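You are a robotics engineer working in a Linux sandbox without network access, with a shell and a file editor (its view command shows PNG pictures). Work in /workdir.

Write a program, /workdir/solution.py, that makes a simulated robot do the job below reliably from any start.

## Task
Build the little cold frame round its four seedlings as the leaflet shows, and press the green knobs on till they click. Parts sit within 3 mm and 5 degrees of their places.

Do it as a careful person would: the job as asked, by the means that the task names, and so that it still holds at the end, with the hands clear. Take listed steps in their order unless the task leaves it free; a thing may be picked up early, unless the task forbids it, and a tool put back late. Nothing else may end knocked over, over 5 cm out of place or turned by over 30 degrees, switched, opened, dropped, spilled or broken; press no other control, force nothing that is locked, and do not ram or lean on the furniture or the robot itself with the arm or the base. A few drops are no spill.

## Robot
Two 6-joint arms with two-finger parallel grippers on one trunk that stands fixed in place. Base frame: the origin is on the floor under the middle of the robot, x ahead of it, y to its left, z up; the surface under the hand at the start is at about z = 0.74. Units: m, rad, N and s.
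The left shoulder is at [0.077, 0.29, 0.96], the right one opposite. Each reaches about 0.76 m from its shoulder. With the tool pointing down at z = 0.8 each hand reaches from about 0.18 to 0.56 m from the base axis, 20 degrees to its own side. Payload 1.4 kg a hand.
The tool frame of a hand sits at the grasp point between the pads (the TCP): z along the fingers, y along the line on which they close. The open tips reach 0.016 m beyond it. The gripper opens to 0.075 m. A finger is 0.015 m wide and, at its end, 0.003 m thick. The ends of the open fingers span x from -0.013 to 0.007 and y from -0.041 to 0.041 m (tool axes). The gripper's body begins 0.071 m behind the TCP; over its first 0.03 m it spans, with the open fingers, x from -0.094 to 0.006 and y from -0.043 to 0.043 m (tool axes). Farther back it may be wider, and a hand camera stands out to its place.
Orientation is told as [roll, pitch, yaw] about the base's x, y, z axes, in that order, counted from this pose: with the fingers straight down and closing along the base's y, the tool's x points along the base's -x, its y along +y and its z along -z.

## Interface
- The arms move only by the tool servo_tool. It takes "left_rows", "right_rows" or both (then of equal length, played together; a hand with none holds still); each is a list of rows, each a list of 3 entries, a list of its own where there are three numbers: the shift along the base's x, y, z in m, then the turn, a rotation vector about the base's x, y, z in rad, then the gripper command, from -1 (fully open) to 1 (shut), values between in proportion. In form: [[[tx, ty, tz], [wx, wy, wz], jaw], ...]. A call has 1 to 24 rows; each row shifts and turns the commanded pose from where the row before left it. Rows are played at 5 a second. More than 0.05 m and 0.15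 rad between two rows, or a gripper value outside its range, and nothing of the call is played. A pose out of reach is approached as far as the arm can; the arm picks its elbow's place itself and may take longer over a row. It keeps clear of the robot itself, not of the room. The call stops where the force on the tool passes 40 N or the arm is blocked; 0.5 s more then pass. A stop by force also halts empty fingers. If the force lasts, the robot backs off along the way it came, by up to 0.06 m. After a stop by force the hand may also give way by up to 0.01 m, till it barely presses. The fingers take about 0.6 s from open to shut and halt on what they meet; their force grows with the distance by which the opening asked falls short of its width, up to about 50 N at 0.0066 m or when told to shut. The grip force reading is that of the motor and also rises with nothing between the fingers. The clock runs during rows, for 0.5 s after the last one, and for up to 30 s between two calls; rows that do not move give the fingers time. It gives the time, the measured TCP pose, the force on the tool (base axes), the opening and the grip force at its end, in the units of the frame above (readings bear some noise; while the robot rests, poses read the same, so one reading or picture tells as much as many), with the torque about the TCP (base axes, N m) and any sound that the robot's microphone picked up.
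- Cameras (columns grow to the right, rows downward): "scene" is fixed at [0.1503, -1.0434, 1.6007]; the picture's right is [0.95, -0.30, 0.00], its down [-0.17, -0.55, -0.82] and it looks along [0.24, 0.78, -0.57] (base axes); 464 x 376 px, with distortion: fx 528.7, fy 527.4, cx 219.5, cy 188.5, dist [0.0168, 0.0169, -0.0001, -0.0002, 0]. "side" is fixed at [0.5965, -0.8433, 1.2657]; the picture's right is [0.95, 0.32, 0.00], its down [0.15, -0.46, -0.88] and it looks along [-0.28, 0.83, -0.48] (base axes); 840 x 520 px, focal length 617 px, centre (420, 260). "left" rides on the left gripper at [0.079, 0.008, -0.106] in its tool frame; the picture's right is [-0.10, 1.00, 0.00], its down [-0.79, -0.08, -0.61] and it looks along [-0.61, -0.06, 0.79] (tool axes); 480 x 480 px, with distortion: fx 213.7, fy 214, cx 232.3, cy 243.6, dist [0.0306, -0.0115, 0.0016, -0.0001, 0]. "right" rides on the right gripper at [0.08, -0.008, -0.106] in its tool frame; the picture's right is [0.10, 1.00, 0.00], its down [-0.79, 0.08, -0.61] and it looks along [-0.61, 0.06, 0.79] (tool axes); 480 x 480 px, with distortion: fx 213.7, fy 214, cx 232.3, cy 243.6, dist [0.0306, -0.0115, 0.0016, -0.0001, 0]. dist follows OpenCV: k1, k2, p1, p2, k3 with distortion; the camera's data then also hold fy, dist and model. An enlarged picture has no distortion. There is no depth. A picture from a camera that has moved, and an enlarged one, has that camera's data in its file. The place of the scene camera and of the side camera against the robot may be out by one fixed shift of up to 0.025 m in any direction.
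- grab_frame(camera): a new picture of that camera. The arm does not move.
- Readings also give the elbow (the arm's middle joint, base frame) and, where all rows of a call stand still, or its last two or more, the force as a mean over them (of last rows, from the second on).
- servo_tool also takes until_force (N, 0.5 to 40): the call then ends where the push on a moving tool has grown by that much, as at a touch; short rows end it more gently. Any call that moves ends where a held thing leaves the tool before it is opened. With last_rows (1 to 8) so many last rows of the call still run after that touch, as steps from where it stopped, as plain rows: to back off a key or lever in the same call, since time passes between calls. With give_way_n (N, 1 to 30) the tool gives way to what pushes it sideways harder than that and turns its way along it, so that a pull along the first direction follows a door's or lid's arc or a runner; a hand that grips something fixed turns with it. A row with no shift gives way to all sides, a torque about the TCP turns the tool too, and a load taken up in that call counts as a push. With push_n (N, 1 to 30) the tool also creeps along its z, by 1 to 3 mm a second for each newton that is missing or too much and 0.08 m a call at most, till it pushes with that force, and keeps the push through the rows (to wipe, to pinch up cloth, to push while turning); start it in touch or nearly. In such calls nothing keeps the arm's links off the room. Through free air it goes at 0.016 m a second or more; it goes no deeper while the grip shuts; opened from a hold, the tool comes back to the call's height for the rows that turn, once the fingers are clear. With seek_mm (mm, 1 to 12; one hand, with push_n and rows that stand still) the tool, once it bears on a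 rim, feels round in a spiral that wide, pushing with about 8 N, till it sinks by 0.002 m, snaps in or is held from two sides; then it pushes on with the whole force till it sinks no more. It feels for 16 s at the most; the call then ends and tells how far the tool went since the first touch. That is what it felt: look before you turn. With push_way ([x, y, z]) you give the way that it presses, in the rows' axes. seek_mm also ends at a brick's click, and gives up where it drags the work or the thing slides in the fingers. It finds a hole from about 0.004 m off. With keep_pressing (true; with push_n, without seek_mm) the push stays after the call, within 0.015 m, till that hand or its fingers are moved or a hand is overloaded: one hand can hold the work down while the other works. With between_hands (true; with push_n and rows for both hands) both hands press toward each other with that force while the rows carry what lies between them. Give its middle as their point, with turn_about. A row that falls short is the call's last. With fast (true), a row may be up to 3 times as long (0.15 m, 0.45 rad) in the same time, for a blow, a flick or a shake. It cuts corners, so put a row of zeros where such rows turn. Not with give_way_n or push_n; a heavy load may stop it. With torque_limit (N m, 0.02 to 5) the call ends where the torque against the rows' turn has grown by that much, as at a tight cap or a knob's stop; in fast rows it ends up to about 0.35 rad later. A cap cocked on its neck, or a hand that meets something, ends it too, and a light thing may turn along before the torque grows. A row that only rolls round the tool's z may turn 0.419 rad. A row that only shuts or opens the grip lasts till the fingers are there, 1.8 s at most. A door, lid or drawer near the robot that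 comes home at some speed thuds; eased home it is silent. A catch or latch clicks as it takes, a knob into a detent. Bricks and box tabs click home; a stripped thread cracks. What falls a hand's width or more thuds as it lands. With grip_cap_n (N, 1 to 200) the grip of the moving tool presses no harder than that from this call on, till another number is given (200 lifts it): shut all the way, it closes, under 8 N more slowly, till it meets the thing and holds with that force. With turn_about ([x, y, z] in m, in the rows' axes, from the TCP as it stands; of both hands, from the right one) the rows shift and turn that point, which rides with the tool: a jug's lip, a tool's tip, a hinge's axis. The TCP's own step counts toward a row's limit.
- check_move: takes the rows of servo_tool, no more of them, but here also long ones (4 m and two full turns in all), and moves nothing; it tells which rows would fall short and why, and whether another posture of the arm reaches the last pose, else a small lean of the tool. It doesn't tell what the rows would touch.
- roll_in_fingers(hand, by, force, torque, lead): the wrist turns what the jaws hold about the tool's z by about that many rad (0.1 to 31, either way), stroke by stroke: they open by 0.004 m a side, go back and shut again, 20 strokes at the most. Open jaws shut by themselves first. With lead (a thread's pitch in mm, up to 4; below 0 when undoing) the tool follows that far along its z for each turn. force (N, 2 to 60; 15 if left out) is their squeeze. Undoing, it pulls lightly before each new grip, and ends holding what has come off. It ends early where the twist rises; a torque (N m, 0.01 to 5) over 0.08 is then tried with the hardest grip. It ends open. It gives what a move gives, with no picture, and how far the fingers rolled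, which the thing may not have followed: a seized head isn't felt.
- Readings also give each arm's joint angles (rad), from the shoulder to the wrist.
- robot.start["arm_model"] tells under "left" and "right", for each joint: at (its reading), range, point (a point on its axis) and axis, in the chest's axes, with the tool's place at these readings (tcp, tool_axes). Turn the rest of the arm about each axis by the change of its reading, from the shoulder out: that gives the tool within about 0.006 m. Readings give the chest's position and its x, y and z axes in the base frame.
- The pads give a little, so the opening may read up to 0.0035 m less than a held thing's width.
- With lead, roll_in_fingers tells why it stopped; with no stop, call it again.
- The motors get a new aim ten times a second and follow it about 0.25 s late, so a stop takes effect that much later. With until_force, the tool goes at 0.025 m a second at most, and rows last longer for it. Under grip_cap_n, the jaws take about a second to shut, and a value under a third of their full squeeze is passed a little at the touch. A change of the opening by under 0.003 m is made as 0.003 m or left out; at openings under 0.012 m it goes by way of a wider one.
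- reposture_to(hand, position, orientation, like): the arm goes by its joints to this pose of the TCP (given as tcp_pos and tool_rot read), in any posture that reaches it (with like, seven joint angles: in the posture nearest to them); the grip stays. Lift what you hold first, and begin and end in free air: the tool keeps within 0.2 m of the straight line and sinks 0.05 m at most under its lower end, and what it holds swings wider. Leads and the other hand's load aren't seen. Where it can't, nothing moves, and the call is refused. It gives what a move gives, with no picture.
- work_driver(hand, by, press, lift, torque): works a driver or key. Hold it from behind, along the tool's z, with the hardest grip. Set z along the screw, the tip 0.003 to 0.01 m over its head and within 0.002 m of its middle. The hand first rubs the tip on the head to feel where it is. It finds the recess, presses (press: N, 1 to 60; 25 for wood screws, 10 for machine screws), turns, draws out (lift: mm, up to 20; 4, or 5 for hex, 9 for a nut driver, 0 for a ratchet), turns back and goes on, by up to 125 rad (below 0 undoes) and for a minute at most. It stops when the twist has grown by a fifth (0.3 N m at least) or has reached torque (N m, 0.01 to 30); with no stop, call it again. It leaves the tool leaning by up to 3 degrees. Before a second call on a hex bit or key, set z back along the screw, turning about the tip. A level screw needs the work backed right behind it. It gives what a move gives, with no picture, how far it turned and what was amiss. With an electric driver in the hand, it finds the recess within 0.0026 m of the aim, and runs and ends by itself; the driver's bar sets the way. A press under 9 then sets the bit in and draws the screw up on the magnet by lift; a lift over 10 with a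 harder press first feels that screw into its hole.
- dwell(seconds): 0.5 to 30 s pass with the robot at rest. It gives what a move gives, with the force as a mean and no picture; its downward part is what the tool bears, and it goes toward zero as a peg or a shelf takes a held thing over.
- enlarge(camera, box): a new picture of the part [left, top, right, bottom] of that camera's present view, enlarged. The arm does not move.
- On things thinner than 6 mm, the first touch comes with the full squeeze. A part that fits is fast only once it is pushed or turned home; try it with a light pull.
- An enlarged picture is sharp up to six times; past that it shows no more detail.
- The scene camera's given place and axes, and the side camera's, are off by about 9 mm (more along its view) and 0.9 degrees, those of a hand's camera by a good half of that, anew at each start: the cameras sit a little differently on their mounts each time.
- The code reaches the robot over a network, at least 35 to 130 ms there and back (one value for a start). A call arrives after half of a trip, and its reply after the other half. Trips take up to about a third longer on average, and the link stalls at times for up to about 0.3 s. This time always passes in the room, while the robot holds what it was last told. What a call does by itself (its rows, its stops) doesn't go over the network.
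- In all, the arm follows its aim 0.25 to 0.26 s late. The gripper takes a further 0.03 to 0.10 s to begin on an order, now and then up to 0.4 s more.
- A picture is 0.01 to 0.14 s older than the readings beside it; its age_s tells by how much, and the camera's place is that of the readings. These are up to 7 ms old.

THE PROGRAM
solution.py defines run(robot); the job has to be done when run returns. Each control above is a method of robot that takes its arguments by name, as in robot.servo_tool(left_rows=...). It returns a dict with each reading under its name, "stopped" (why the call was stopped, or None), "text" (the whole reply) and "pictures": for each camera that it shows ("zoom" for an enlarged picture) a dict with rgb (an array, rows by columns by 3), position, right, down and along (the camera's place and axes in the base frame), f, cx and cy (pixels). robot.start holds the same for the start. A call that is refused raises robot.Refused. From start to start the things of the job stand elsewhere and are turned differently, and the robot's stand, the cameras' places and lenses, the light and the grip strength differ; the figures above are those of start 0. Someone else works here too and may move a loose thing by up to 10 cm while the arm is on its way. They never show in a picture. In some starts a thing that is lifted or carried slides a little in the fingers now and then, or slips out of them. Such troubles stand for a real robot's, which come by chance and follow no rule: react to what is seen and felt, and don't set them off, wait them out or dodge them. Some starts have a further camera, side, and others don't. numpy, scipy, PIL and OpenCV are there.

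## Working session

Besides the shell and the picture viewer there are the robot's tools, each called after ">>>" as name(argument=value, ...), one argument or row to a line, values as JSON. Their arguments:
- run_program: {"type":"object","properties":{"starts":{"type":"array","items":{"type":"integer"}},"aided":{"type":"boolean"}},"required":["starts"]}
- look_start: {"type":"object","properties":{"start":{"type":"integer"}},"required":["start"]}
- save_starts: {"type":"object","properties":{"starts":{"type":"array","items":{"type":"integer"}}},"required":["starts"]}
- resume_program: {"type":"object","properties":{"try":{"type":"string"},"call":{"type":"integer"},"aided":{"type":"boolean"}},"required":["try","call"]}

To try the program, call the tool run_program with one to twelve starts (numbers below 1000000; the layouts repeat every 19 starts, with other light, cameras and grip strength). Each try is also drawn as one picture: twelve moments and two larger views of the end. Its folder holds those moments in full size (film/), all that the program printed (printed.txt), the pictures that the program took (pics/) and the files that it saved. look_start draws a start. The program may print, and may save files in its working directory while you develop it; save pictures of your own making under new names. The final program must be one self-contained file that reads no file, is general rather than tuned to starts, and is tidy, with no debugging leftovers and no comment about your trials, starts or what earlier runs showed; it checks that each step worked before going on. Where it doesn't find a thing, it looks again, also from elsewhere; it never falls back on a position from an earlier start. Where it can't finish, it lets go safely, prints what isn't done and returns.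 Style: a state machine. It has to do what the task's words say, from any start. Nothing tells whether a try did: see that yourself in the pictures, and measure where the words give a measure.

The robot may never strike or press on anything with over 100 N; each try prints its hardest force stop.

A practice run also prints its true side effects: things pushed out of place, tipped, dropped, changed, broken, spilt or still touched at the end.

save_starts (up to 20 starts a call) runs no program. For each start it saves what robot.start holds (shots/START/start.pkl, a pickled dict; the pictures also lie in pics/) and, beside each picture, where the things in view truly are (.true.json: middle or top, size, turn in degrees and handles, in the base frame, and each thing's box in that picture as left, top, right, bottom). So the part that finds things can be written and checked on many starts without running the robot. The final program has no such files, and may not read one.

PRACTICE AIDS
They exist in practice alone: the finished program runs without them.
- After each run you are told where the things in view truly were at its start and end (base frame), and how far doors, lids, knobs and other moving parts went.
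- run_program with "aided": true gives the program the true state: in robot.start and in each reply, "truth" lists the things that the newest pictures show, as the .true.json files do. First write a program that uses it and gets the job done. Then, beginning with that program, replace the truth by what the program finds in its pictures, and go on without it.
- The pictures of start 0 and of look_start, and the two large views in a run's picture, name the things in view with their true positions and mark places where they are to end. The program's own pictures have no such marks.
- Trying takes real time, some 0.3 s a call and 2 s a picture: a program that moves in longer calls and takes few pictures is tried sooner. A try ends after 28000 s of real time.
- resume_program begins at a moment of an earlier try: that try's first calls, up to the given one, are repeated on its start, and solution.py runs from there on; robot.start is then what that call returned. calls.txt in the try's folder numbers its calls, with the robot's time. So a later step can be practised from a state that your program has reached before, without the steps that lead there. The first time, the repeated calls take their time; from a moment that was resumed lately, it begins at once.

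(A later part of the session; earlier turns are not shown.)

```bash
cd /workdir; cat src/e_bench.py
```

```text
from d_arm import *

# ----------------------------------------------------------------------------
# The bench: both arms, the things on the table, and ways to look at them.
# ----------------------------------------------------------------------------

PARKED = np.array([-0.5, 0.0, 1.55, 1.4, np.pi / 2, -0.5])
UNSEEN = Thing('unseen', np.eye(4), shape=Shape([
    block((170, 900), 800, (740, 890)),
    np.vstack([block((520, 900), 800, [740] * 2), block((670, 900), 800, [1000] * 2)])], spacing=400))
FINGER_TIPS = np.array([[0.004, OPEN / 2, 0.012], [0.004, -OPEN / 2, 0.012]])
FOUND, CONFIRMED, PLAIN, CERTAIN = 0.3, 0.45, 0.55, 0.7
ATTITUDES = np.array([turn('z', yaw) @ turn('y', tilt) for tilt in np.arange(0, 181, 20) * DEG
                      for yaw in np.linspace(0, 2 * np.pi, int(16 * np.sin(tilt)) + 2)[1:]])
MARKS = ('base', 'post', 'frame', 'knob', 'post rack', 'pane rack')
SLIDE_DOUBT = spread(2, 2, yaw=0.7)
HAND_DOUBT = spread(1.5, 1.5, 1.0, 0.3, 0.3, 0.3, about=shift(0.05, 0, -0.1))

# For each kind that stands on the table: how many there are, and the least score of a match.
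STOCK = {'leaflet': (1, 0.6), 'frame': (1, 0.7), 'post rack': (1, 0.55), 'pane rack': (1, 0.5),
         'lid': (2, 0.72), 'pot': (4, 0.55), 'knob': (4, 0.3)}


def holder_doubt(thing):
    """How a thing may stand otherwise in its holder, on the table, or where it has fallen."""
    if thing.leans():
        sway = 7 if thing.kind == 'knob' else 2
        return spread(4, 4, 1, sway, sway, 5, about=inverse(thing.pose) @ shift(*thing.middle()))
    if thing.parent is None:
        return spread(4, 4, 0.5, 0.2, 0.2, 3 * bool(thing.shape.symmetry))
    return spread(2.5, 0.4, 0.3, 2, 0.2, 0.4) if 'pane' in thing.kind else spread(0.7, 0.7, 0.4, 0.4, 0.4, 1.5)


def jumps(node, hand=None):
    """The node's offset, and others farther away than a fit reaches: across the table, or between a hand's pads."""
    steps = np.vstack([np.zeros(3), ring(0.01, 0, count=6), ring(0.02, 0, count=6)])
    plane = turn('z', heading((hand or node).pose)) @ turn('x', 90 * DEG * bool(hand))
    shifted = node.offset @ shift(*(carry(plane, steps) @ node.pose[:3, :3]).T)
    return [*shifted, *turn('y', np.array([-8, 8, -16, 16, -25, 25] if hand else []) * DEG) @ node.offset]


class Trouble(Exception):
    """A step did not work."""


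class Bench:
    def __init__(self, robot):
        self.arms = [Arm(robot, 'left'), Arm(robot, 'right')]
        self.things = []
        self.base, self.table = None, None
        self.grooves = collections.defaultdict(float)

    def all(self, kind):
        return [thing for thing in self.things if thing.kind == kind]

    def racks(self):
        return self.all('post rack') + self.all('pane rack')

    def missing(self):
        return [kind for kind, (count, _) in STOCK.items() if len(self.all(kind)) < count]

    def riders(self, node):
        return [thing for thing in self.things if thing.rides_on(node)]

    def other(self, arm):
        return self.arms[arm is self.arms[0]]

    def obstacles(self, arm):
        unseen = [] if self.all('leaflet') and len(self.racks()) == 2 else [UNSEEN]
        return [thing for thing in self.things if thing is not arm.held] + [STAND] + unseen + self.other(arm).parts()

    # Getting about.

    def travel(self, arm, joints):
        """Takes the arm to the posture. Where there is no way, or the robot holds the arm back, the other arm makes room."""
        for _ in range(2):
            legs = arm.route(joints, self.obstacles(arm))
            stop = legs and arm.swing(legs)
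            if stop:
                raise Trouble(f'the {arm.name} arm was stopped on its way: {stop}')
            if legs and norm((arm.hand.pose - arm.frames(joints)[3])[:3, 3]) < 0.025 or not self.park(self.other(arm)):
                break
        if not legs:
            raise Trouble(f'the {arm.name} arm finds no clear way')

    def park(self, arm):
        """Takes the arm out of the way if it can. Tells whether it moved."""
        legs = abs(arm.joints - PARKED).max() > 0.15 and arm.route(PARKED, self.obstacles(arm))
        return bool(legs) and not arm.swing(legs)

    def make_way(self, arm, postures):
        if arm.room(postures, self.other(arm).parts(), table=False).min() < 0.039:
            self.park(self.other(arm))

    def tour(self, arm, postures):
        """Takes the arm to each of the postures, always to the nearest one next."""
        left = list(postures)
        while left:
            self.travel(arm, left.pop(int(np.argmin(norm(np.array(left) - arm.joints)))))
            yield

    # Looking.

    def look(self, arm, points=None, margin=12):
        """A view from the arm's camera, enlarged to the points."""
        parts = arm.parts()[:3] + self.other(arm).parts()
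        screens = [carry(part.pose, solid) for part in parts for solid in part.shape.solids[:2 if part is parts[2] else None]]
        view = View(arm.snap(points, margin), arm.mount, arm.hand, screens, arm.table_colour)
        if points is None and arm.table_colour is None:
            view.measure_table()
            arm.table_colour = view.table_colour
        return view

    def first_clear(self, arm, postures, costs, points=None):
        """The cheapest of the postures in which the arm has room, and from which the other arm leaves the points in view."""
        order = np.argsort(costs)[:np.isfinite(costs).sum()]
        screens = [] if points is None else self.other(arm).parts()[2:]
        for first in range(0, min(len(order), 1500), 20):
            batch = order[first:first + 20]
            for k in batch[arm.room(postures[batch], self.obstacles(arm)) > 0.025]:
                eye = arm.cameras(postures[k])[:3, 3]
                if sum(screen.hides(points, eye).mean() for screen in screens) < 0.15:
                    return k
        raise Trouble(f'the {arm.name} arm finds no place to look from')

    def cover(self, arm, points, count):
        """Postures that together show the points from near by, each from several places."""
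        postures = arm.postures[arm.frames(arm.postures)[3][:, 2, 3] > 0.98]
        shown, distance = arm.in_sight(postures, points)
        eyes, chosen = arm.cameras(postures)[:, :3, 3], []
        steepness = (eyes[:, 2:] - points[:, 2]) / distance
        worth, need = shown * ramp(distance, 0.8, 0.5) * ramp(steepness, 0.45, 0.8), np.ones(len(points))
        for _ in range(count):
            fresh = np.all([norm(eyes - eyes[k]) > 0.1 for k in chosen], axis=0)
            chosen.append(self.first_clear(arm, postures, -(worth @ need) * fresh))
            need *= 1 - 0.6 * worth[chosen[-1]]
        return postures[chosen]

    def watch(self, arm, points, elevation=50 * DEG, away=0.0):
        """Takes the arm to where it sees the points well, if it can, and at least so far away from where it looks from now.

        A part in the other hand is watched obliquely to that hand's own view, and past its fingers.
        """
        postures, other = np.vstack([arm.joints, arm.postures]), self.other(arm)
        shown, distance = arm.in_sight(postures, points)
        eyes = arm.cameras(postures)[:, :3, 3]
        sights = unit(eyes - points.mean(0))
        costs = 20 * (1 - shown.mean(1)) + distance.mean(1).clip(0.22, None) / 0.08 + 0.3 * norm(postures - arm.joints)
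        costs += ((np.arcsin(sights[:, 2]) - elevation) / (15 * DEG)) ** 2 + 8 * (norm(eyes - eyes[0]) < away)
        costs[0] -= 1.0
        if other.held:
            own_sight = other.cameras(other.joints)[:2, 3] - points.mean(0)[:2]
            costs += 10 * (abs(unit(sights[:, :2]) @ unit(own_sight)) - 0.4) ** 2
            hidden, fingers = np.ones(len(costs)), other.parts()[:2]
            for k in np.argsort(costs)[:300]:
                eye = eyes[k] + other.held.middle() - points.mean(0)
                places = carry(other.held.pose, edges_toward(other.held, eye)[:, :3])
                hidden[k] = sum(finger.hides(places, eye).mean() for finger in fingers)
            costs += 10 * hidden
        try:
            best = self.first_clear(arm, postures, costs, points)
        except Trouble:
            return
        if best:
            self.travel(arm, postures[best])

    def nearer_arm(self, point):
        return self.arms[int(point[1] < 0)]

    def match(self, views, thing, freedom, holder, sure=0.0):
        """Fits the thing, and the holder with what is fixed to it, to the views. Gives the two matching shares.

        Where a share is less than sure, it tries farther around. A round part has to match far better there, as its lean hardly shows.
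        """
        marks = [other for other in self.things if holder and other.rides_on(holder) and other is not thing and other.kind in MARKS]
        hand = thing.parent if thing.parent is not holder else None
        freedoms = {holder: SLIDE_DOUBT} if holder else {}
        freedoms.update({view.parent: HAND_DOUBT for view in views if marks or not hand})
        task = {**freedoms, thing: freedom}, [thing] + marks, views, self.things
        known, holder_known = thing.offset, holder and holder.offset
        shares = fit(*task)
        if min(shares[0], max(shares[1:], default=1)) < sure:
            node = thing if hand else holder or thing
            shares = best_fit(node, jumps(node, hand), *task, max(0.04 if thing.shape.symmetry else 0.18, CONFIRMED - shares[0]))
        share, holder_share = shares[0], max(shares[1:], default=0)
        if holder and max(share, holder_share) < FOUND:
            holder.offset = holder_known
        if share < FOUND:
            thing.offset = known
        elif thing.kind == 'post' and not hand and self.face_post(thing, views):
            raise Trouble('the grooves of a post face another way than they seemed to')
        return share, holder_share

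    # Calibration.

    def sight_fingers(self, arm):
        """Where the tips of the open fingers are in the camera's frame, or None."""
        arm.grip(OPEN)
        picture = arm.snap(carry(arm.hand.pose, block((-10, 7), 42, (-15, 16)) * MM), 20)
        fingers = [Thing('finger', pose, arm.hand, FINGER_EDGES) for pose in finger_poses(OPEN)]
        for depth in (0, 10, -10, 20, -20):
            view = View(picture, arm.mount @ shift(z=depth * MM), arm.hand)
            for size in (1.0, 0.3):
                shares = fit({view: size * spread(4, 4, 4, 0.5, 0.5, 0.5)}, fingers, [view])
            if shares.min() > 0.55:
                return carry(inverse(view.offset), FINGER_TIPS)
        return None

    def sight_base(self, view):
        """The base's pose as a view from an arm that is not yet calibrated has it, or None."""
        found = search(SHAPES['base'], [view], level=TABLE + BOARD * MM, count=1)[0][0]
        for yaw in (0, 90, 12, -12, 45, -45):
            base = Thing('base', found @ turn('z', yaw * DEG))
            ray = unit((inverse(base.pose) @ view.pose)[:3, 3])
            if fit({base: np.c_[spread(8, 8, 8, 3, 3, 4), np.r_[0.03 * ray, 0, 0, 0]]}, [base], [view]) > 0.75:
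                fit({base: spread(5, 5, 5, 2, 2, 2)}, [base], [view])
                return base.pose
        return None

    def varied_postures(self, arm, count):
        """Postures that show the whole base and differ as much as they can."""
        shown, distance = arm.in_sight(arm.postures, self.base.corners())
        steep = arm.cameras(arm.postures)[:, 2, 3] - TABLE > 0.55 * distance.mean(1)
        postures = arm.postures[shown.all(1) & steep & (distance.mean(1) < 0.5)]
        apart, chosen = norm(postures - postures.mean(0)), []
        for _ in range(count):
            chosen.append(postures[self.first_clear(arm, postures, -apart)])
            apart = np.min([norm((postures - joints) * (2, 2, 2, 2, 2, 0.7)) for joints in chosen], axis=0)
        return chosen

    def calibrate(self, sightings, tips):
        """Finds the arms' errors and the base's place. Gives the misfit of each sighting.

        sightings: (arm, read joints, the base in the camera), arm after arm; tips: for each arm, its finger tips in the camera.
        The readings are taken to be nearly right in the posture in which an arm began.
        """
        owners, joints, bases = map(np.array, zip(*sightings))

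        def unpack(values):
            errors = dict(zip(self.arms, values[3:].reshape(2, -1) * ERROR_SIZES))
            return shift(*values[:2], TABLE + BOARD * MM) @ turn('z', values[2]), errors

        def misfits(values):
            base, errors = unpack(values)
            cameras = np.concatenate([arm.tool_at(joints[owners == arm], errors[arm]) @ arm.mount_at(errors[arm]) for arm in self.arms])
            of_base = untwist(inverse(base) @ cameras @ bases) / ([0.8 * MM] * 3 + [0.15 * DEG] * 3)
            of_tips = [(carry(arm.mount_at(errors[arm]), seen) - FINGER_TIPS) / (0.2 * MM) for arm, seen in tips.items()]
            at_first = [(arm.tool_at(arm.first_joints, errors[arm]) - chain(arm.side, arm.first_joints)[3])[:3, 3] / (0.004, 0.007, 0.0015)
                        for arm in self.arms]
            return np.r_[of_base.ravel(), np.ravel(of_tips), np.ravel(at_first), values[3:]]

        start = np.r_[self.base.pose[:2, 3], heading(self.base.pose), np.ravel([arm.errors / ERROR_SIZES for arm in self.arms])]
        solution = least_squares(misfits, start, loss='soft_l1', f_scale=2.5, x_scale='jac')
        self.base.offset, errors = unpack(solution.x)
        for arm in self.arms:
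            arm.errors = errors[arm]
            arm.renew_hand()
        return norm(solution.fun[:6 * len(sightings)].reshape(-1, 6))

    # Finding things.

    def spot(self, kind, views):
        """Adds the things of the kind that the views show and that are missing from the known ones."""
        count, least = STOCK[kind]
        for pose, score in search(SHAPES[kind], views, count=count + 2):
            known = self.all(kind)
            if score > least and len(known) < count and all(norm((pose - thing.pose)[:2, 3]) > 0.025 for thing in known):
                thing = Thing(kind, pose)
                fit({thing: spread(6, 6, yaw=4 * bool(thing.shape.symmetry))}, [thing], views, self.things)
                self.things.append(thing)
                if 'rack' in kind:
                    self.fill_rack(thing)

    def face_post(self, post, views):
        """Turns the post so that its grooves are where the views so far show them. Gives the quarter turns."""
        signs = self.grooves[post] + sum(groove_signs(post, view, self.things) for view in views)
        quarters = int(np.argmax(signs + np.roll(signs, -1)))
        post.offset = post.offset @ turn('z', quarters * 90 * DEG)
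        self.grooves[post] = np.roll(signs, -quarters)
        return quarters

    def faces_known(self, post):
        return (self.grooves[post][:2] - self.grooves[post][2:]).min() > 0.8

    def find_again(self, holder, views):
        """Moves the base or a rack to where the views show it."""
        known = holder.offset
        found = [pose @ turn('z', np.pi * (pose[:2, 0] @ known[:2, 0] < 0)) for pose, _ in search(holder.shape, views, known[2, 3], 3)]
        best_fit(holder, [known] + found, {holder: spread(6, 6, yaw=4)}, [holder], views, self.things, 0.1)

    def outline_table(self):
        """The table reaches at least as far as the things that stand on it."""
        corners = np.vstack([thing.corners() for thing in self.things])
        self.table = ConvexHull(corners[corners[:, 2] < TABLE + 5 * MM, :2]).equations

    def on_table(self, poses, margin=-0.015):
        return (poses[..., :2, 3] @ self.table[:, :2].T + self.table[:, 2]).max(-1) < margin

    def close_views(self, points):
        arm, views = self.nearer_arm(points.mean(0)), []
        for elevation, away in ((80, 0.0), (45, 0.12)):
            self.watch(arm, points, elevation * DEG, away)
            views.append(self.look(arm, points, 25))
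        return views

    def green_guesses(self, thing, views, others):
        """Near views and poses for a lost pot or knob: every attitude, with its green where no other thing explains it."""
        spots = Spots(thing.kind, views, others)
        for _ in range(3):
            place, votes = spots.take_best()
            if votes > Spots.LEAST:
                near = self.close_views(place + block(*[thing.shape.radius + 0.03] * 2, 0.02))
                place = Spots(thing.kind, views + near * 3, others).take_best(np.c_[place - 0.05, place + 0.05])[0]
                poses = shift(*place) @ ATTITUDES @ shift(*-Thing(thing.kind, STANDING).mark())
                heights = clearance([Thing(thing.kind, poses)], [])
                if Spots(thing.kind, near).votes(place[None]) > Spots.LEAST:
                    yield near, poses[heights > min(heights.max(), 0) - 0.015]

    def pale_guesses(self, thing, views, others):
        """Near views and poses for a lost part: where it seems to rest on the table, a board or the walls, and tipped from there."""
        levels = TABLE + np.array([0, BOARD, BOARD + POST_HEIGHT + FRAME_HEIGHT]) * MM
        found = [Thing(thing.kind, pose) for rest in RESTS.get(thing.kind, []) for level in levels
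                 for pose, score in search(thing.shape, views, level, 10, rest) if score > FOUND and self.on_table(pose, 0.11)]
        found = [guess for guess in found if clearance([guess], others, table=False)[0] > -4 * MM]
        found.sort(key=lambda guess: -fit({guess: holder_doubt(guess)}, [guess], views, others)[0])
        roll, pitch = grid((0, -12, 12, -25, 25), (0, -12, 12, -25, 25)).T * DEG
        for guess in found[:4]:
            middle = shift(*guess.middle())
            near = self.close_views(guess.middle() + block(*[thing.shape.radius] * 2, 0.02))
            yield near, middle @ turn('x', roll) @ turn('y', pitch) @ inverse(middle) @ guess.pose

    def examine(self, thing, views, poses):
        """Finds out how a part stands or lies, beginning at each of the poses. Tells whether it is there."""
        freedom, thing.parent = spread(6, 6, 6, 8, 8, 8 * bool(thing.shape.symmetry), about=shift(*thing.shape.centre)), None
        best_fit(thing, poses, {thing: freedom, **{view.parent: HAND_DOUBT for view in views}}, [thing], views, self.things)
        if (abs(carry(inverse(self.base.pose), thing.middle()[None])[0, :2]) < self.base.shape.skin.max(0)[:2]).all():
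            thing.ride(self.base)
        if thing.kind == 'post':
            ends = thing.offset @ [np.eye(4), shift(z=POST_HEIGHT * MM) @ DOWN @ turn('z', 90 * DEG)]
            best_fit(thing, ends, {thing: 0.3 * freedom}, [thing], views, self.things)
            self.grooves.pop(thing, None)
            self.face_post(thing, views)
        if self.match(views, thing, 0.3 * freedom, thing.parent)[0] < (CONFIRMED if thing.kind in GREENS else PLAIN):
            return False
        height = thing.corners()[:, 2].min() - TABLE
        if not thing.parent and height < 6 * MM:
            thing.offset = shift(z=-height) @ thing.pose if lean(thing.pose) > 4 * DEG else upright(thing.pose, TABLE)
        return True

    def seek(self, thing, views, others):
        """Looks for a lost part in its holder, and then all over the table. Tells whether it is found."""
        last = thing.offset, thing.parent
        if thing.parent and self.match(self.close_views(thing.corners()), thing, holder_doubt(thing), thing.parent, CERTAIN)[0] > CONFIRMED:
            return True
        guesses = self.green_guesses if thing.kind in GREENS else self.pale_guesses
        if any(self.examine(thing, *guess) for guess in guesses(thing, views, others)):
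            return True
        thing.offset, thing.parent = last
        return False

    def fill_rack(self, rack):
        if rack.kind == 'post rack':
            self.things += [Thing('post', shift(0, y * MM, BOARD * MM), rack) for y in POST_HOLES]
        else:
            self.things += [Thing('long pane' if y > 0 else 'short pane', shift(0, y * MM, SLOT_FLOOR * MM), rack) for y in PANE_SLOTS]

    def check_rack(self, rack):
        """Measures a rack and its parts from near by, from further places where a view leaves doubts."""
        parts = [thing for thing in self.riders(rack) if thing is not rack]
        posts = [part for part in parts if part.kind == 'post']
        points = np.vstack([part.corners() for part in parts + [rack]])
        arm = self.nearer_arm(points.mean(0))
        for elevation in (60, 80, 45):
            self.watch(arm, points[::max(1, len(points) // 30)], elevation * DEG)
            views = [self.look(arm, points, 30)]
            for size in (2.0, 0.5):
                shares = list(fit({rack: size * spread(4, 4, 0.5, yaw=2)}, [rack], views, self.things))
            shares += [fit({part: holder_doubt(part)}, [part], views, self.things)[0] for part in parts]
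            for post in posts:
                self.face_post(post, views)
            if min(shares) > FOUND and all(map(self.faces_known, posts)):
                return
```

```bash
cd /workdir; cat src/f_plan.py
```

```text
from e_bench import *

# ----------------------------------------------------------------------------
# How each kind of part is held, where it goes, and which grasp suits a move.
# ----------------------------------------------------------------------------

class Handling:
    """How a kind of part is held and put in; given in millimetres, degrees and newtons.

    styles: (height on the part, offset along it, lean of the hand, depth toward the finger tips, cost).
    Each style is tried from a number of bearings. entry: how far above its seat the part first meets it.
    care: the share of the usual room that the hand leaves round the part and other things.
    """

    def __init__(self, kind, width, styles, bearings, lift, hover=0, entry=0, home=3.5, squeeze=200, care=1.0, floor=-100, posts=()):
        height, along, tilt, depth, costs = np.array(styles, float).T
        grasps = shift(along * MM, 0, height * MM) @ turn('y', -tilt * DEG) @ DOWN @ shift(2 * MM, 0, -depth * MM)
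        sunk = floor * MM - carry(grasps, FINGER.skin)[..., 2].min(1)
        grasps = shift(z=sunk.clip(0, None)) @ grasps
        around = [Thing(kind, shift(z=1.0))] + [Thing('post', shift(x * MM, 0, 1.0)) for x in posts]
        free = clearance([Thing('palm', shift(z=1.0) @ grasps, shape=PALM)], around) > 6 * MM
        free &= clearance([Thing('finger', shift(z=1.0) @ grasps, shape=FINGER)], around[1:]) > 3 * MM
        self.grasps = turn('z', np.arange(bearings) * 2 * np.pi / bearings) @ grasps[free, None]
        self.costs = (costs + (abs(tilt - 15) / 35) ** 2)[free, None]
        self.width, self.lift, self.hover, self.entry, self.home = np.array([width, lift, hover, entry, home]) * MM
        self.squeeze, self.care, self.opening = squeeze, care, (width + 4 + 12 * care) * MM
        self.turns = range(0, bearings, max(1, round(SHAPES[kind].symmetry / (2 * np.pi) * bearings)))


def styles(heights, offsets, tilts, depths, price=0.0):
    """Every combination; the first height, offset and depth are the best ones."""
    return [(h, a, t, d, 0.3 * (h != heights[0]) + price * abs(a) + 1.0 * (d != depths[0]))
            for h, a, t, d in itertools.product(heights, offsets, tilts, depths)]


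TILTS = (-15, 0, 10, 20, 30, 40, 50, 60)
HANDLING = {
    'base': Handling('base', 21, styles([-6], [-42, 42], TILTS, [13]), 2, lift=40, floor=-8),
    'pot': Handling('pot', 46, styles([42], [0], TILTS[1:], [2]) + [(43, -short, 64, 11, 1 + short / 3) for short in (0, 4, 7, 10)], 24,
                    lift=60, hover=80, entry=WELL_DEPTH, squeeze=10),
    'post': Handling('post', 22, styles([76, 58], [0], TILTS, [0]), 4, lift=55, hover=60, entry=TENON),
    'short pane': Handling('short pane', 4, styles([82, 64], [0, -20, 20, 35], TILTS, [0], 0.015), 2,
                           lift=35, hover=125, entry=POST_HEIGHT, posts=(-65, 65)),
    'long pane': Handling('long pane', 4, styles([82, 64], [0, -25, 25, -50, 50], TILTS, [0], 0.015), 2,
                          lift=35, hover=125, entry=POST_HEIGHT, posts=(-95, 95)),
    'frame': Handling('frame', 26, styles([5], [0, -15], TILTS, [13], 0.03), 2, lift=40, hover=40, entry=PEG_TOP - POST_HEIGHT, floor=1.5),
    'knob': Handling('knob', 22, styles([16], [0], TILTS[1:], [6]), 24, lift=70, hover=35, entry=11.5, home=5.5, floor=5),
    'lid': Handling('lid', 20, styles([25], [0], TILTS[1:], [3]), 24, lift=55, hover=40, entry=5.7, home=2.5, floor=8)}
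HANDLING['frame'].grasps = turn('z', 90 * DEG) @ HANDLING['frame'].grasps
POT_TILTS = (0, 15, 30, 45, 55, 60, 70, 83, 96, 110, 128, -20, -35, -50, -65, -83, -110)
FALLEN = {
    'pot': Handling('pot', 46, styles([42, 28], [0], POT_TILTS, [4, 10]), 24, lift=60, care=0.5),
    'post': Handling('post', 22, styles([58, 76, 30], [0], (0, 30, 58, 66, 74, 90, 115, -60, -90, -115), [9.5]), 4, lift=55, care=0.5),
    'knob': Handling('knob', 22, styles([16], [0], (0, 25, 50, 83, 110, 130, 148, -50, -83, -110), [10.5, 12.5]), 24, lift=70, care=0.5)}


def handling_at(kind, poses):
    return FALLEN[kind] if kind in FALLEN and np.min(lean(poses)) > LEANING else HANDLING[kind]


def seat_at(x, y, z, yaw=0):
    return shift(x * MM, y * MM, z * MM) @ turn('z', yaw * DEG)


# The leaflet's steps in their order, each with its seats on the base.
SEATS = {'pot': [seat_at(x, y, -WELL_DEPTH) for x, y in WELLS],
         'post': [seat_at(x, y, 0, 180 + 90 * k) for k, (x, y) in enumerate(CORNERS)],
         'short pane': [seat_at(x, 0, 0, 90) for x in (-95, 95)],
         'long pane': [seat_at(0, y, 0) for y in (-65, 65)],
         'frame': [seat_at(0, 0, POST_HEIGHT)],
         'knob': [seat_at(x, y, POST_HEIGHT + FRAME_HEIGHT) for x, y in CORNERS],
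         'lid': [seat_at(x, 0, POST_HEIGHT + LEDGE) for x in (-44.5, 44.5)]}


def rate(arm, tools, rise, opening, obstacles=None, care=1.0):
    """What it costs to bring the hand straight down to each of the tool poses; infinite where it can't be done."""
    costs, gap = np.full(tools.shape[:-2], np.inf), (3 * care - 2) * MM
    usable = (tools[..., 2, :3] @ HAND_CORNERS.T).min(-1) + tools[..., 2, 3] > TABLE + gap
    joints, slack = arm.posture(shift(z=np.array([0, rise / 2, rise + 0.005])) @ tools[usable][:, None])
    reached = slack.min(-1) > 0.03 * care
    usable[usable] = reached
    costs[usable] = 0.08 / slack[reached].min(-1).clip(0.01, None)
    if obstacles is not None and reached.any():
        parts = arm.parts(joints[reached].reshape(-1, 6), opening)
        fingers, rest = [clearance(group, obstacles).reshape(-1, 3).min(1) for group in (parts[:2], parts[2:3] + parts[4:])]
        tight = ramp(fingers, 8 * MM, 0) + 2 * ramp(rest, 25 * MM, 0) + 3 * ((fingers < 1 * MM) | (rest < 5 * MM))
        costs[usable] += np.where((fingers > gap) & (rest > 5 * care * MM), tight, np.inf)
    return costs


class Seat(Node):
    """A place for a kind of part, on the table or in a holder.

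    The part comes down from hover and first meets the holder at entry; both are heights above the seat.
    """

    def __init__(self, kind, offset, holder, cost=0.0):
        super().__init__(offset, holder)
        handling, self.part, self.cost = HANDLING[kind], None, cost
        self.hover, self.entry = (handling.hover, handling.entry) if holder else (handling.lift, 0.0)
        if holder and holder.kind == 'pane rack':
            self.entry = (SLOT_TOP - SLOT_FLOOR) * MM


Move = collections.namedtuple('Move', 'arm thing grasp seat')
RELEASE_GAP = 3 * MM
RELAY, ASTRAY, OUT_OF_REACH = 9.0, 18.0, 40.0
WALLS = ('pot', 'post', 'short pane', 'long pane', 'frame')


def either_way(*sizes):
    return [0, *sizes, *np.negative(sizes)]


# Slides in a holder's own axes: millimetres along x and y, and degrees. A pane can't drag its rack along the slot,
# and it has play in it, so the rack may trail the hand.
TRAIL = np.array([0, 14, 2])
SLIDES = {'base': grid(either_way(14, 28, 42), either_way(14, 28, 42), either_way(9, 17, 25)),
          'pane rack': grid([0], either_way(14, 28, 42, 60, 80, 100), either_way(9, 17, 25, 34, 43, 52))}


def standing(pose):
    """The pose without the little lean that a part has in its holder."""
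    return upright(pose, pose[2, 3]) if lean(pose) < LEANING else pose


def pairing_costs(picks, places):
    """For each part and seat the cost of the best grasp for both, or of a relay between two grasps."""
    direct = (picks[..., None, :, :, :] + places).min((-1, -2, -3))
    apart = picks.min((-1, -2, -3)).clip(None, OUT_OF_REACH)[..., None] + places.min((-1, -2, -3)).clip(None, OUT_OF_REACH)
    return np.minimum(direct, apart + RELAY)


def cheapest_pairing(costs):
    """The least sum over the last two axes (parts and seats) when each part gets a seat of its own."""
    parts, seats = costs.shape[-2:]
    if parts > seats:
        return cheapest_pairing(np.swapaxes(costs, -1, -2))
    return np.min([costs[..., range(parts), order].sum(-1) for order in itertools.permutations(range(seats), parts)], axis=0)


class Planner(Bench):
    def __init__(self, robot):
        super().__init__(robot)
        self.seats, self.failures, self.shifts = {}, [], collections.Counter()
        self.ways_home = {}

    def lay_out_seats(self):
        self.seats = {kind: [Seat(kind, offset, self.base) for offset in offsets] for kind, offsets in SEATS.items()}

    def top_out(self, top):
        """Once the frame is on its seat, it holds the posts, and the knobs and lids go where it has their places."""
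        for seat in self.seats['post'] + self.seats['knob'] + self.seats['lid']:
            seat.offset, seat.parent = inverse(top.offset) @ seat.offset, top.part
            if seat.part:
                seat.part.offset, seat.part.parent = seat.offset, seat.parent

    def free_seats(self, kind):
        return [seat for seat in self.seats[kind] if seat.part is None]

    def unseat(self, thing):
        for seat in self.seats[thing.kind]:
            if seat.part is thing:
                seat.part = None

    def loose(self, *kinds):
        return [thing for kind in kinds for thing in self.all(kind) if all(seat.part is not thing for seat in self.seats[kind])]

    def fallen(self):
        return [thing for thing in self.loose(*FALLEN) if thing.leans()]

    def ready(self, *kinds):
        return [thing for thing in self.loose(*kinds) if thing not in self.fallen()]

    def fixtures(self, without):
        return [thing for thing in self.things if thing is not without] + [STAND]

    def walls(self):
        return [Thing(kind, seat.pose) for kind in WALLS for seat in self.seats[kind]]

    def lift(self, thing):
        """How far the thing has to be raised to be free."""
        handling = HANDLING[thing.kind]
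        return max(handling.lift, handling.hover * (thing.parent is self.base))

    def pick_costs(self, kind, poses, obstacles=None, lift=0.0):
        """Costs by arm, style and bearing, on the last three axes."""
        handling = handling_at(kind, poses)
        tools = poses[..., None, None, :, :] @ handling.grasps
        costs = [rate(arm, tools, max(lift, handling.lift), handling.opening, obstacles, handling.care) for arm in self.arms]
        return np.stack(costs, -3) + handling.costs

    def picks(self, thing):
        """The costs of picking the thing up now. An arm and a lean of the hand that have failed with it cost more."""
        costs = self.pick_costs(thing.kind, standing(thing.pose), self.fixtures(thing), self.lift(thing))
        tilts = lean(handling_at(thing.kind, thing.pose).grasps)
        for move in self.failures:
            costs[self.arms.index(move.arm)] += 1.5 * (move.thing is thing) * (abs(tilts - lean(move.grasp)) < 5 * DEG)
        return costs

    def place_costs(self, handling, poses, hover, obstacles=None):
        """Costs by arm, style and bearing, with the part turned the best of the ways that look alike."""
        tools = poses[..., None, None, :, :] @ handling.grasps
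        costs = np.stack([rate(arm, tools, hover, handling.width + 2 * RELEASE_GAP, obstacles) for arm in self.arms], -3)
        return np.min([np.roll(costs, k, -1) for k in handling.turns], axis=0)

    def seat_costs(self, handling, seats, obstacles=None):
        return self.place_costs(handling, np.array([seat.pose for seat in seats]), seats[0].hover, obstacles)

    def taken(self, seat, thing):
        others = [other for other in self.loose(*SEATS) if other is not thing]
        return clearance([Thing(thing.kind, shift(z=np.linspace(0, seat.hover, 4)) @ seat.pose)], others, table=False).min() < 1 * MM

    def move_of(self, thing, seat, costs):
        arm, style, bearing = np.unravel_index(costs.argmin(), costs.shape)
        return Move(self.arms[arm], thing, handling_at(thing.kind, thing.pose).grasps[style, bearing], seat)

    def table_stops(self, thing, rest=STANDING):
        """Free places on the table for the thing in this way of resting. Tight ones cost more."""
        yaws = (0, 90)[:1 + bool(thing.shape.symmetry)] if rest is STANDING else range(0, 360, 45)
        x, y, yaw = grid(np.arange(0.27, 0.6, 0.03), np.arange(-0.42, 0.48, 0.03), yaws).T
        poses = shift(x, y, TABLE) @ turn('z', yaw * DEG) @ rest
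        room = clearance([Thing(thing.kind, poses)], self.fixtures(thing), table=False) * self.on_table(poses) * self.on_table(shift(x, y))
        return [Seat(thing.kind, poses[k], None, 3 * ramp(room[k], 0.032, 0.015)) for k in np.argsort(-room)[:400] if room[k] > 0.015]

    def stops(self, thing):
        """Places where the thing can be stood on its way."""
        holes = [(seat.offset, self.base) for seat in self.free_seats(thing.kind)]
        if thing.kind == 'post':
            holes += [(seat_at(0, y, BOARD), rack) for rack in self.all('post rack') for y in POST_HOLES]
            holes = [(offset @ turn('z', k * 90 * DEG), holder) for offset, holder in holes for k in range(4)]
        elif 'pane' in thing.kind:
            holes += [(seat_at(0, y, SLOT_FLOOR), rack) for rack in self.all('pane rack') for y in PANE_SLOTS]
        else:
            return self.table_stops(thing)
        stops = [Seat(thing.kind, offset, holder) for offset, holder in holes]
        return [stop for stop in stops if not self.taken(stop, thing)]

    def plan_relay(self, thing, stops, places, coming=()):
        """A move to one of the stops from which the thing gets on at these costs, also once the coming things stand in the way."""
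        picks, handling = self.picks(thing), handling_at(thing.kind, thing.pose)
        if not stops or not np.isfinite(picks.min() + places.min()):
            return None
        poses, costs, hover = np.array([stop.pose for stop in stops]), np.array([stop.cost for stop in stops]), stops[0].hover

        def legs(chosen, obstacles):
            first = picks + self.place_costs(handling, poses[chosen], hover, obstacles)
            second = self.pick_costs(thing.kind, poses[chosen], obstacles and [*obstacles, *coming], hover) + places
            return first, first.min((1, 2, 3)) + second.min((1, 2, 3)) + costs[chosen]

        guesses = np.concatenate([legs(slice(start, start + 50), None)[1] for start in range(0, len(stops), 50)])
        order = np.argsort(guesses)[:np.isfinite(guesses).sum()]
        for start in range(0, min(len(order), 80), 16):
            likely = order[start:start + 16]
            first, totals = legs(likely, self.fixtures(thing))
            if np.isfinite(totals.min()):
                return self.move_of(thing, stops[likely[totals.argmin()]], first[totals.argmin()])
        return None

    def plan_parking(self, thing):
        """A move that stands the thing where it is easy to get at when its turn comes."""
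        places = self.seat_costs(HANDLING[thing.kind], self.free_seats(thing.kind) or self.seats[thing.kind]).clip(None, RELAY).mean(0)
        return self.plan_relay(thing, self.stops(thing), places, [] if thing.kind in WALLS else self.walls())

    def plan_righting(self):
        """A move that stands a fallen part up, or else lays it down so that it is nearer to being stood up."""
        for thing in self.fallen():
            if np.isfinite(self.picks(thing).min()):
                move = self.plan_parking(thing)
                places = self.seat_costs(FALLEN[thing.kind], self.stops(thing)).min(0)
                side_up = turn('z', np.round(np.arctan2(thing.pose[2, 1], -thing.pose[2, 0]) / (np.pi / 2)) * np.pi / 2)
                for rest in RESTS[thing.kind] @ side_up:
                    if not move and LEANING < lean(rest) < max(lean(thing.pose), np.pi / 2) + 10 * DEG:
                        move, places = self.plan_relay(thing, self.table_stops(thing, rest), places), np.zeros_like(places)
                if move and self.shifts[thing] < 6:
                    self.shifts[thing] += 1
                    return move
        return None

    def plan_freeing(self):
        """A move that sets aside a neighbour of a fallen part that no hand can get at."""
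        for thing in self.fallen():
            if not np.isfinite(self.picks(thing).min()):
                gaps = {other: clearance([thing], [other], table=False)[0] for other in self.all('pot') + self.ready('knob', 'lid', 'frame')}
                for other in sorted(gaps, key=gaps.get):
                    move = other is not thing and gaps[other] < 0.025 and self.shifts[other] < 2 and self.plan_parking(other)
                    if move:
                        self.shifts[other] += 2
                        return move
        return None

    def plan_clearing(self):
        """A move that sets aside a knob or a lid that the walls would shut off."""
        for thing in self.ready('knob', 'lid'):
            obstacles = [other for other in self.fixtures(thing) if other.kind not in WALLS] + self.walls()
            if self.free_seats('post') and not self.shifts[thing] and self.pick_costs(thing.kind, thing.pose, obstacles).min() > 2.2:
                move = self.plan_parking(thing)
                if move:
                    self.shifts[thing] += 1
                    return move
        return None

    def plan_press(self, seat):
        """A move that takes hold of a knob on its peg."""
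        costs = self.picks(seat.part)
        if not np.isfinite(costs.min()):
            raise Trouble('no grasp reaches the loose knob')
        return self.move_of(seat.part, seat, costs)

    def plan_move(self, kind):
        """The move that leaves the rest of the step easiest: near parts and hard seats go first, relays before all."""
        things, seats = self.ready(kind), self.free_seats(kind)
        if not things:
            raise Trouble(f'no grasp gets the fallen {kind} up')
        staying = [other for other in self.fixtures(None) if other not in things]
        later = pairing_costs(self.pick_costs(kind, np.array([standing(thing.pose) for thing in things]), staying),
                              self.seat_costs(HANDLING[kind], seats, staying))
        options = []
        for (i, thing), (j, seat) in itertools.product(enumerate(things), enumerate(seats)):
            if not self.taken(seat, thing):
                rest = np.delete(np.delete(later, i, 0), j, 1)
                total = 0.7 * later[i, j] + (cheapest_pairing(rest) if rest.size else 0)
                options.append((total + 8 * thing.pose[0, 3] - 0.3 * later[:, j].min(), i, j))
        for _, i, j in sorted(options):
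            places = self.seat_costs(HANDLING[kind], [seats[j]], self.fixtures(things[i]))[0]
            costs = self.picks(things[i]) + places
            if costs.min() < RELAY:
                return self.move_of(things[i], seats[j], costs)
            move = self.plan_relay(things[i], self.stops(things[i]), places)
            if move:
                return move
        raise Trouble(f'no grasp gets a {kind} to its place')

    def home(self, holder):
        """Where the base or the rack would stand if it had not been slid."""
        return holder.pose @ self.ways_home.get(holder, np.eye(4))

    def stray(self, holder, poses):
        """How far the poses are from the holder's home, in place and in turn, as shares of how far it may be left."""
        offsets = inverse(self.home(holder)) @ poses
        return np.stack([norm(offsets[..., :2, 3]) / (45 * MM), abs(heading(offsets)) / (27 * DEG)])

    def slides(self, holder):
        """For each slide of the holder, none first: the poses that it gets to at the most and at the least, and the cost."""
        slides = SLIDES[holder.kind]
        x, y, yaw = np.stack([slides, slides - slides.clip(-TRAIL, TRAIL)], 1).T
        poses = holder.pose @ turn('z', yaw * DEG / 2) @ shift(x * MM, y * MM) @ turn('z', yaw * DEG / 2)
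        steps = step_between(holder.pose, poses[0])
        group = self.riders(holder)
        others = [other for other in self.things if other not in group]
        room = np.min([clearance([Thing(part.kind, stepped(holder.pose, share * steps) @ inverse(holder.pose) @ part.pose)
                                  for part in group], others, table=False) for share in (1 / 3, 2 / 3, 1)], axis=0)
        stray = self.stray(holder, poses).max(1)
        costs = 2 + (1.35 if holder is self.base else 0.8) * stray.sum(0) + 0.4 * (0.005 - room).clip(0, None) / MM
        costs += np.where(self.on_table(poses[0]) & (self.shifts[holder] < 7), 3 * bool(self.shifts[holder]), np.inf)
        costs[0] = 0
        return poses, costs + ASTRAY * (stray.max(0) > 1)

    def efforts(self, bases, racks):
        """What the posts, the panes and the frame would cost, for each pose of the base and each slide of the pane rack."""
        total = 0
        for kind in ('post', 'short pane', 'long pane', 'frame'):
            things, seats = self.ready(kind), self.free_seats(kind)
            if things and seats:
                sources = [racks @ standing(thing.offset) if thing.parent in self.all('pane rack') else standing(thing.pose)[None, None]
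                           for thing in things]
                picks = self.pick_costs(kind, np.stack(np.broadcast_arrays(*sources), 2))
                places = self.place_costs(HANDLING[kind], bases[:, None] @ [seat.offset for seat in seats], seats[0].hover)
                total = total + cheapest_pairing(np.array([pairing_costs(picks, place) for place in places]))
        return total.max(1)

    def plan_slide(self, kind):
        """A move that slides the empty base, or the rack by a pane: to bring parts and seats into easy reach, or back home."""
        rack, = self.all('pane rack')
        if len(self.riders(self.base)) == 1:
            holder, handles, (poses, costs), (racks, rack_costs) = self.base, [self.base], self.slides(self.base), self.slides(rack)
            costs += (self.efforts(poses[0], racks) + rack_costs).min(1)
        elif 'pane' in kind:
            holder, handles, (poses, costs) = rack, self.riders(rack)[1:], self.slides(rack)
            costs += self.efforts(self.base.pose[None], poses)[0]
        else:
            return None
        picks = {handle: self.picks(handle) for handle in handles}
        for pose in poses[0, np.argsort(costs)[:(costs < costs[0]).sum()]]:
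            grips = {handle: cost + self.pick_costs(handle.kind, pose @ inverse(holder.pose) @ standing(handle.pose))
                     for handle, cost in picks.items()}
            for handle in sorted(grips, key=lambda handle: grips[handle].min()):
                if np.isfinite(grips[handle].min()):
                    return self.move_of(handle, Node(pose), grips[handle])
        return self.plan_handle(rack, *handles) if holder is rack and len(handles) == 1 else None

    def plan_handle(self, rack, pane):
        """A move that puts the last pane into the nearest slot of a rack that is astray, to slide it back by."""
        stops = [stop for stop in self.stops(pane) if stop.parent is rack]
        nearest = min(stops, key=lambda stop: (self.home(rack) @ stop.offset)[0, 3])
        if self.stray(rack, rack.pose).max() > 1 and norm((nearest.pose - pane.pose)[:3, 3]) > 0.03:
            return self.plan_relay(pane, [nearest], np.zeros(1))
        return None
```

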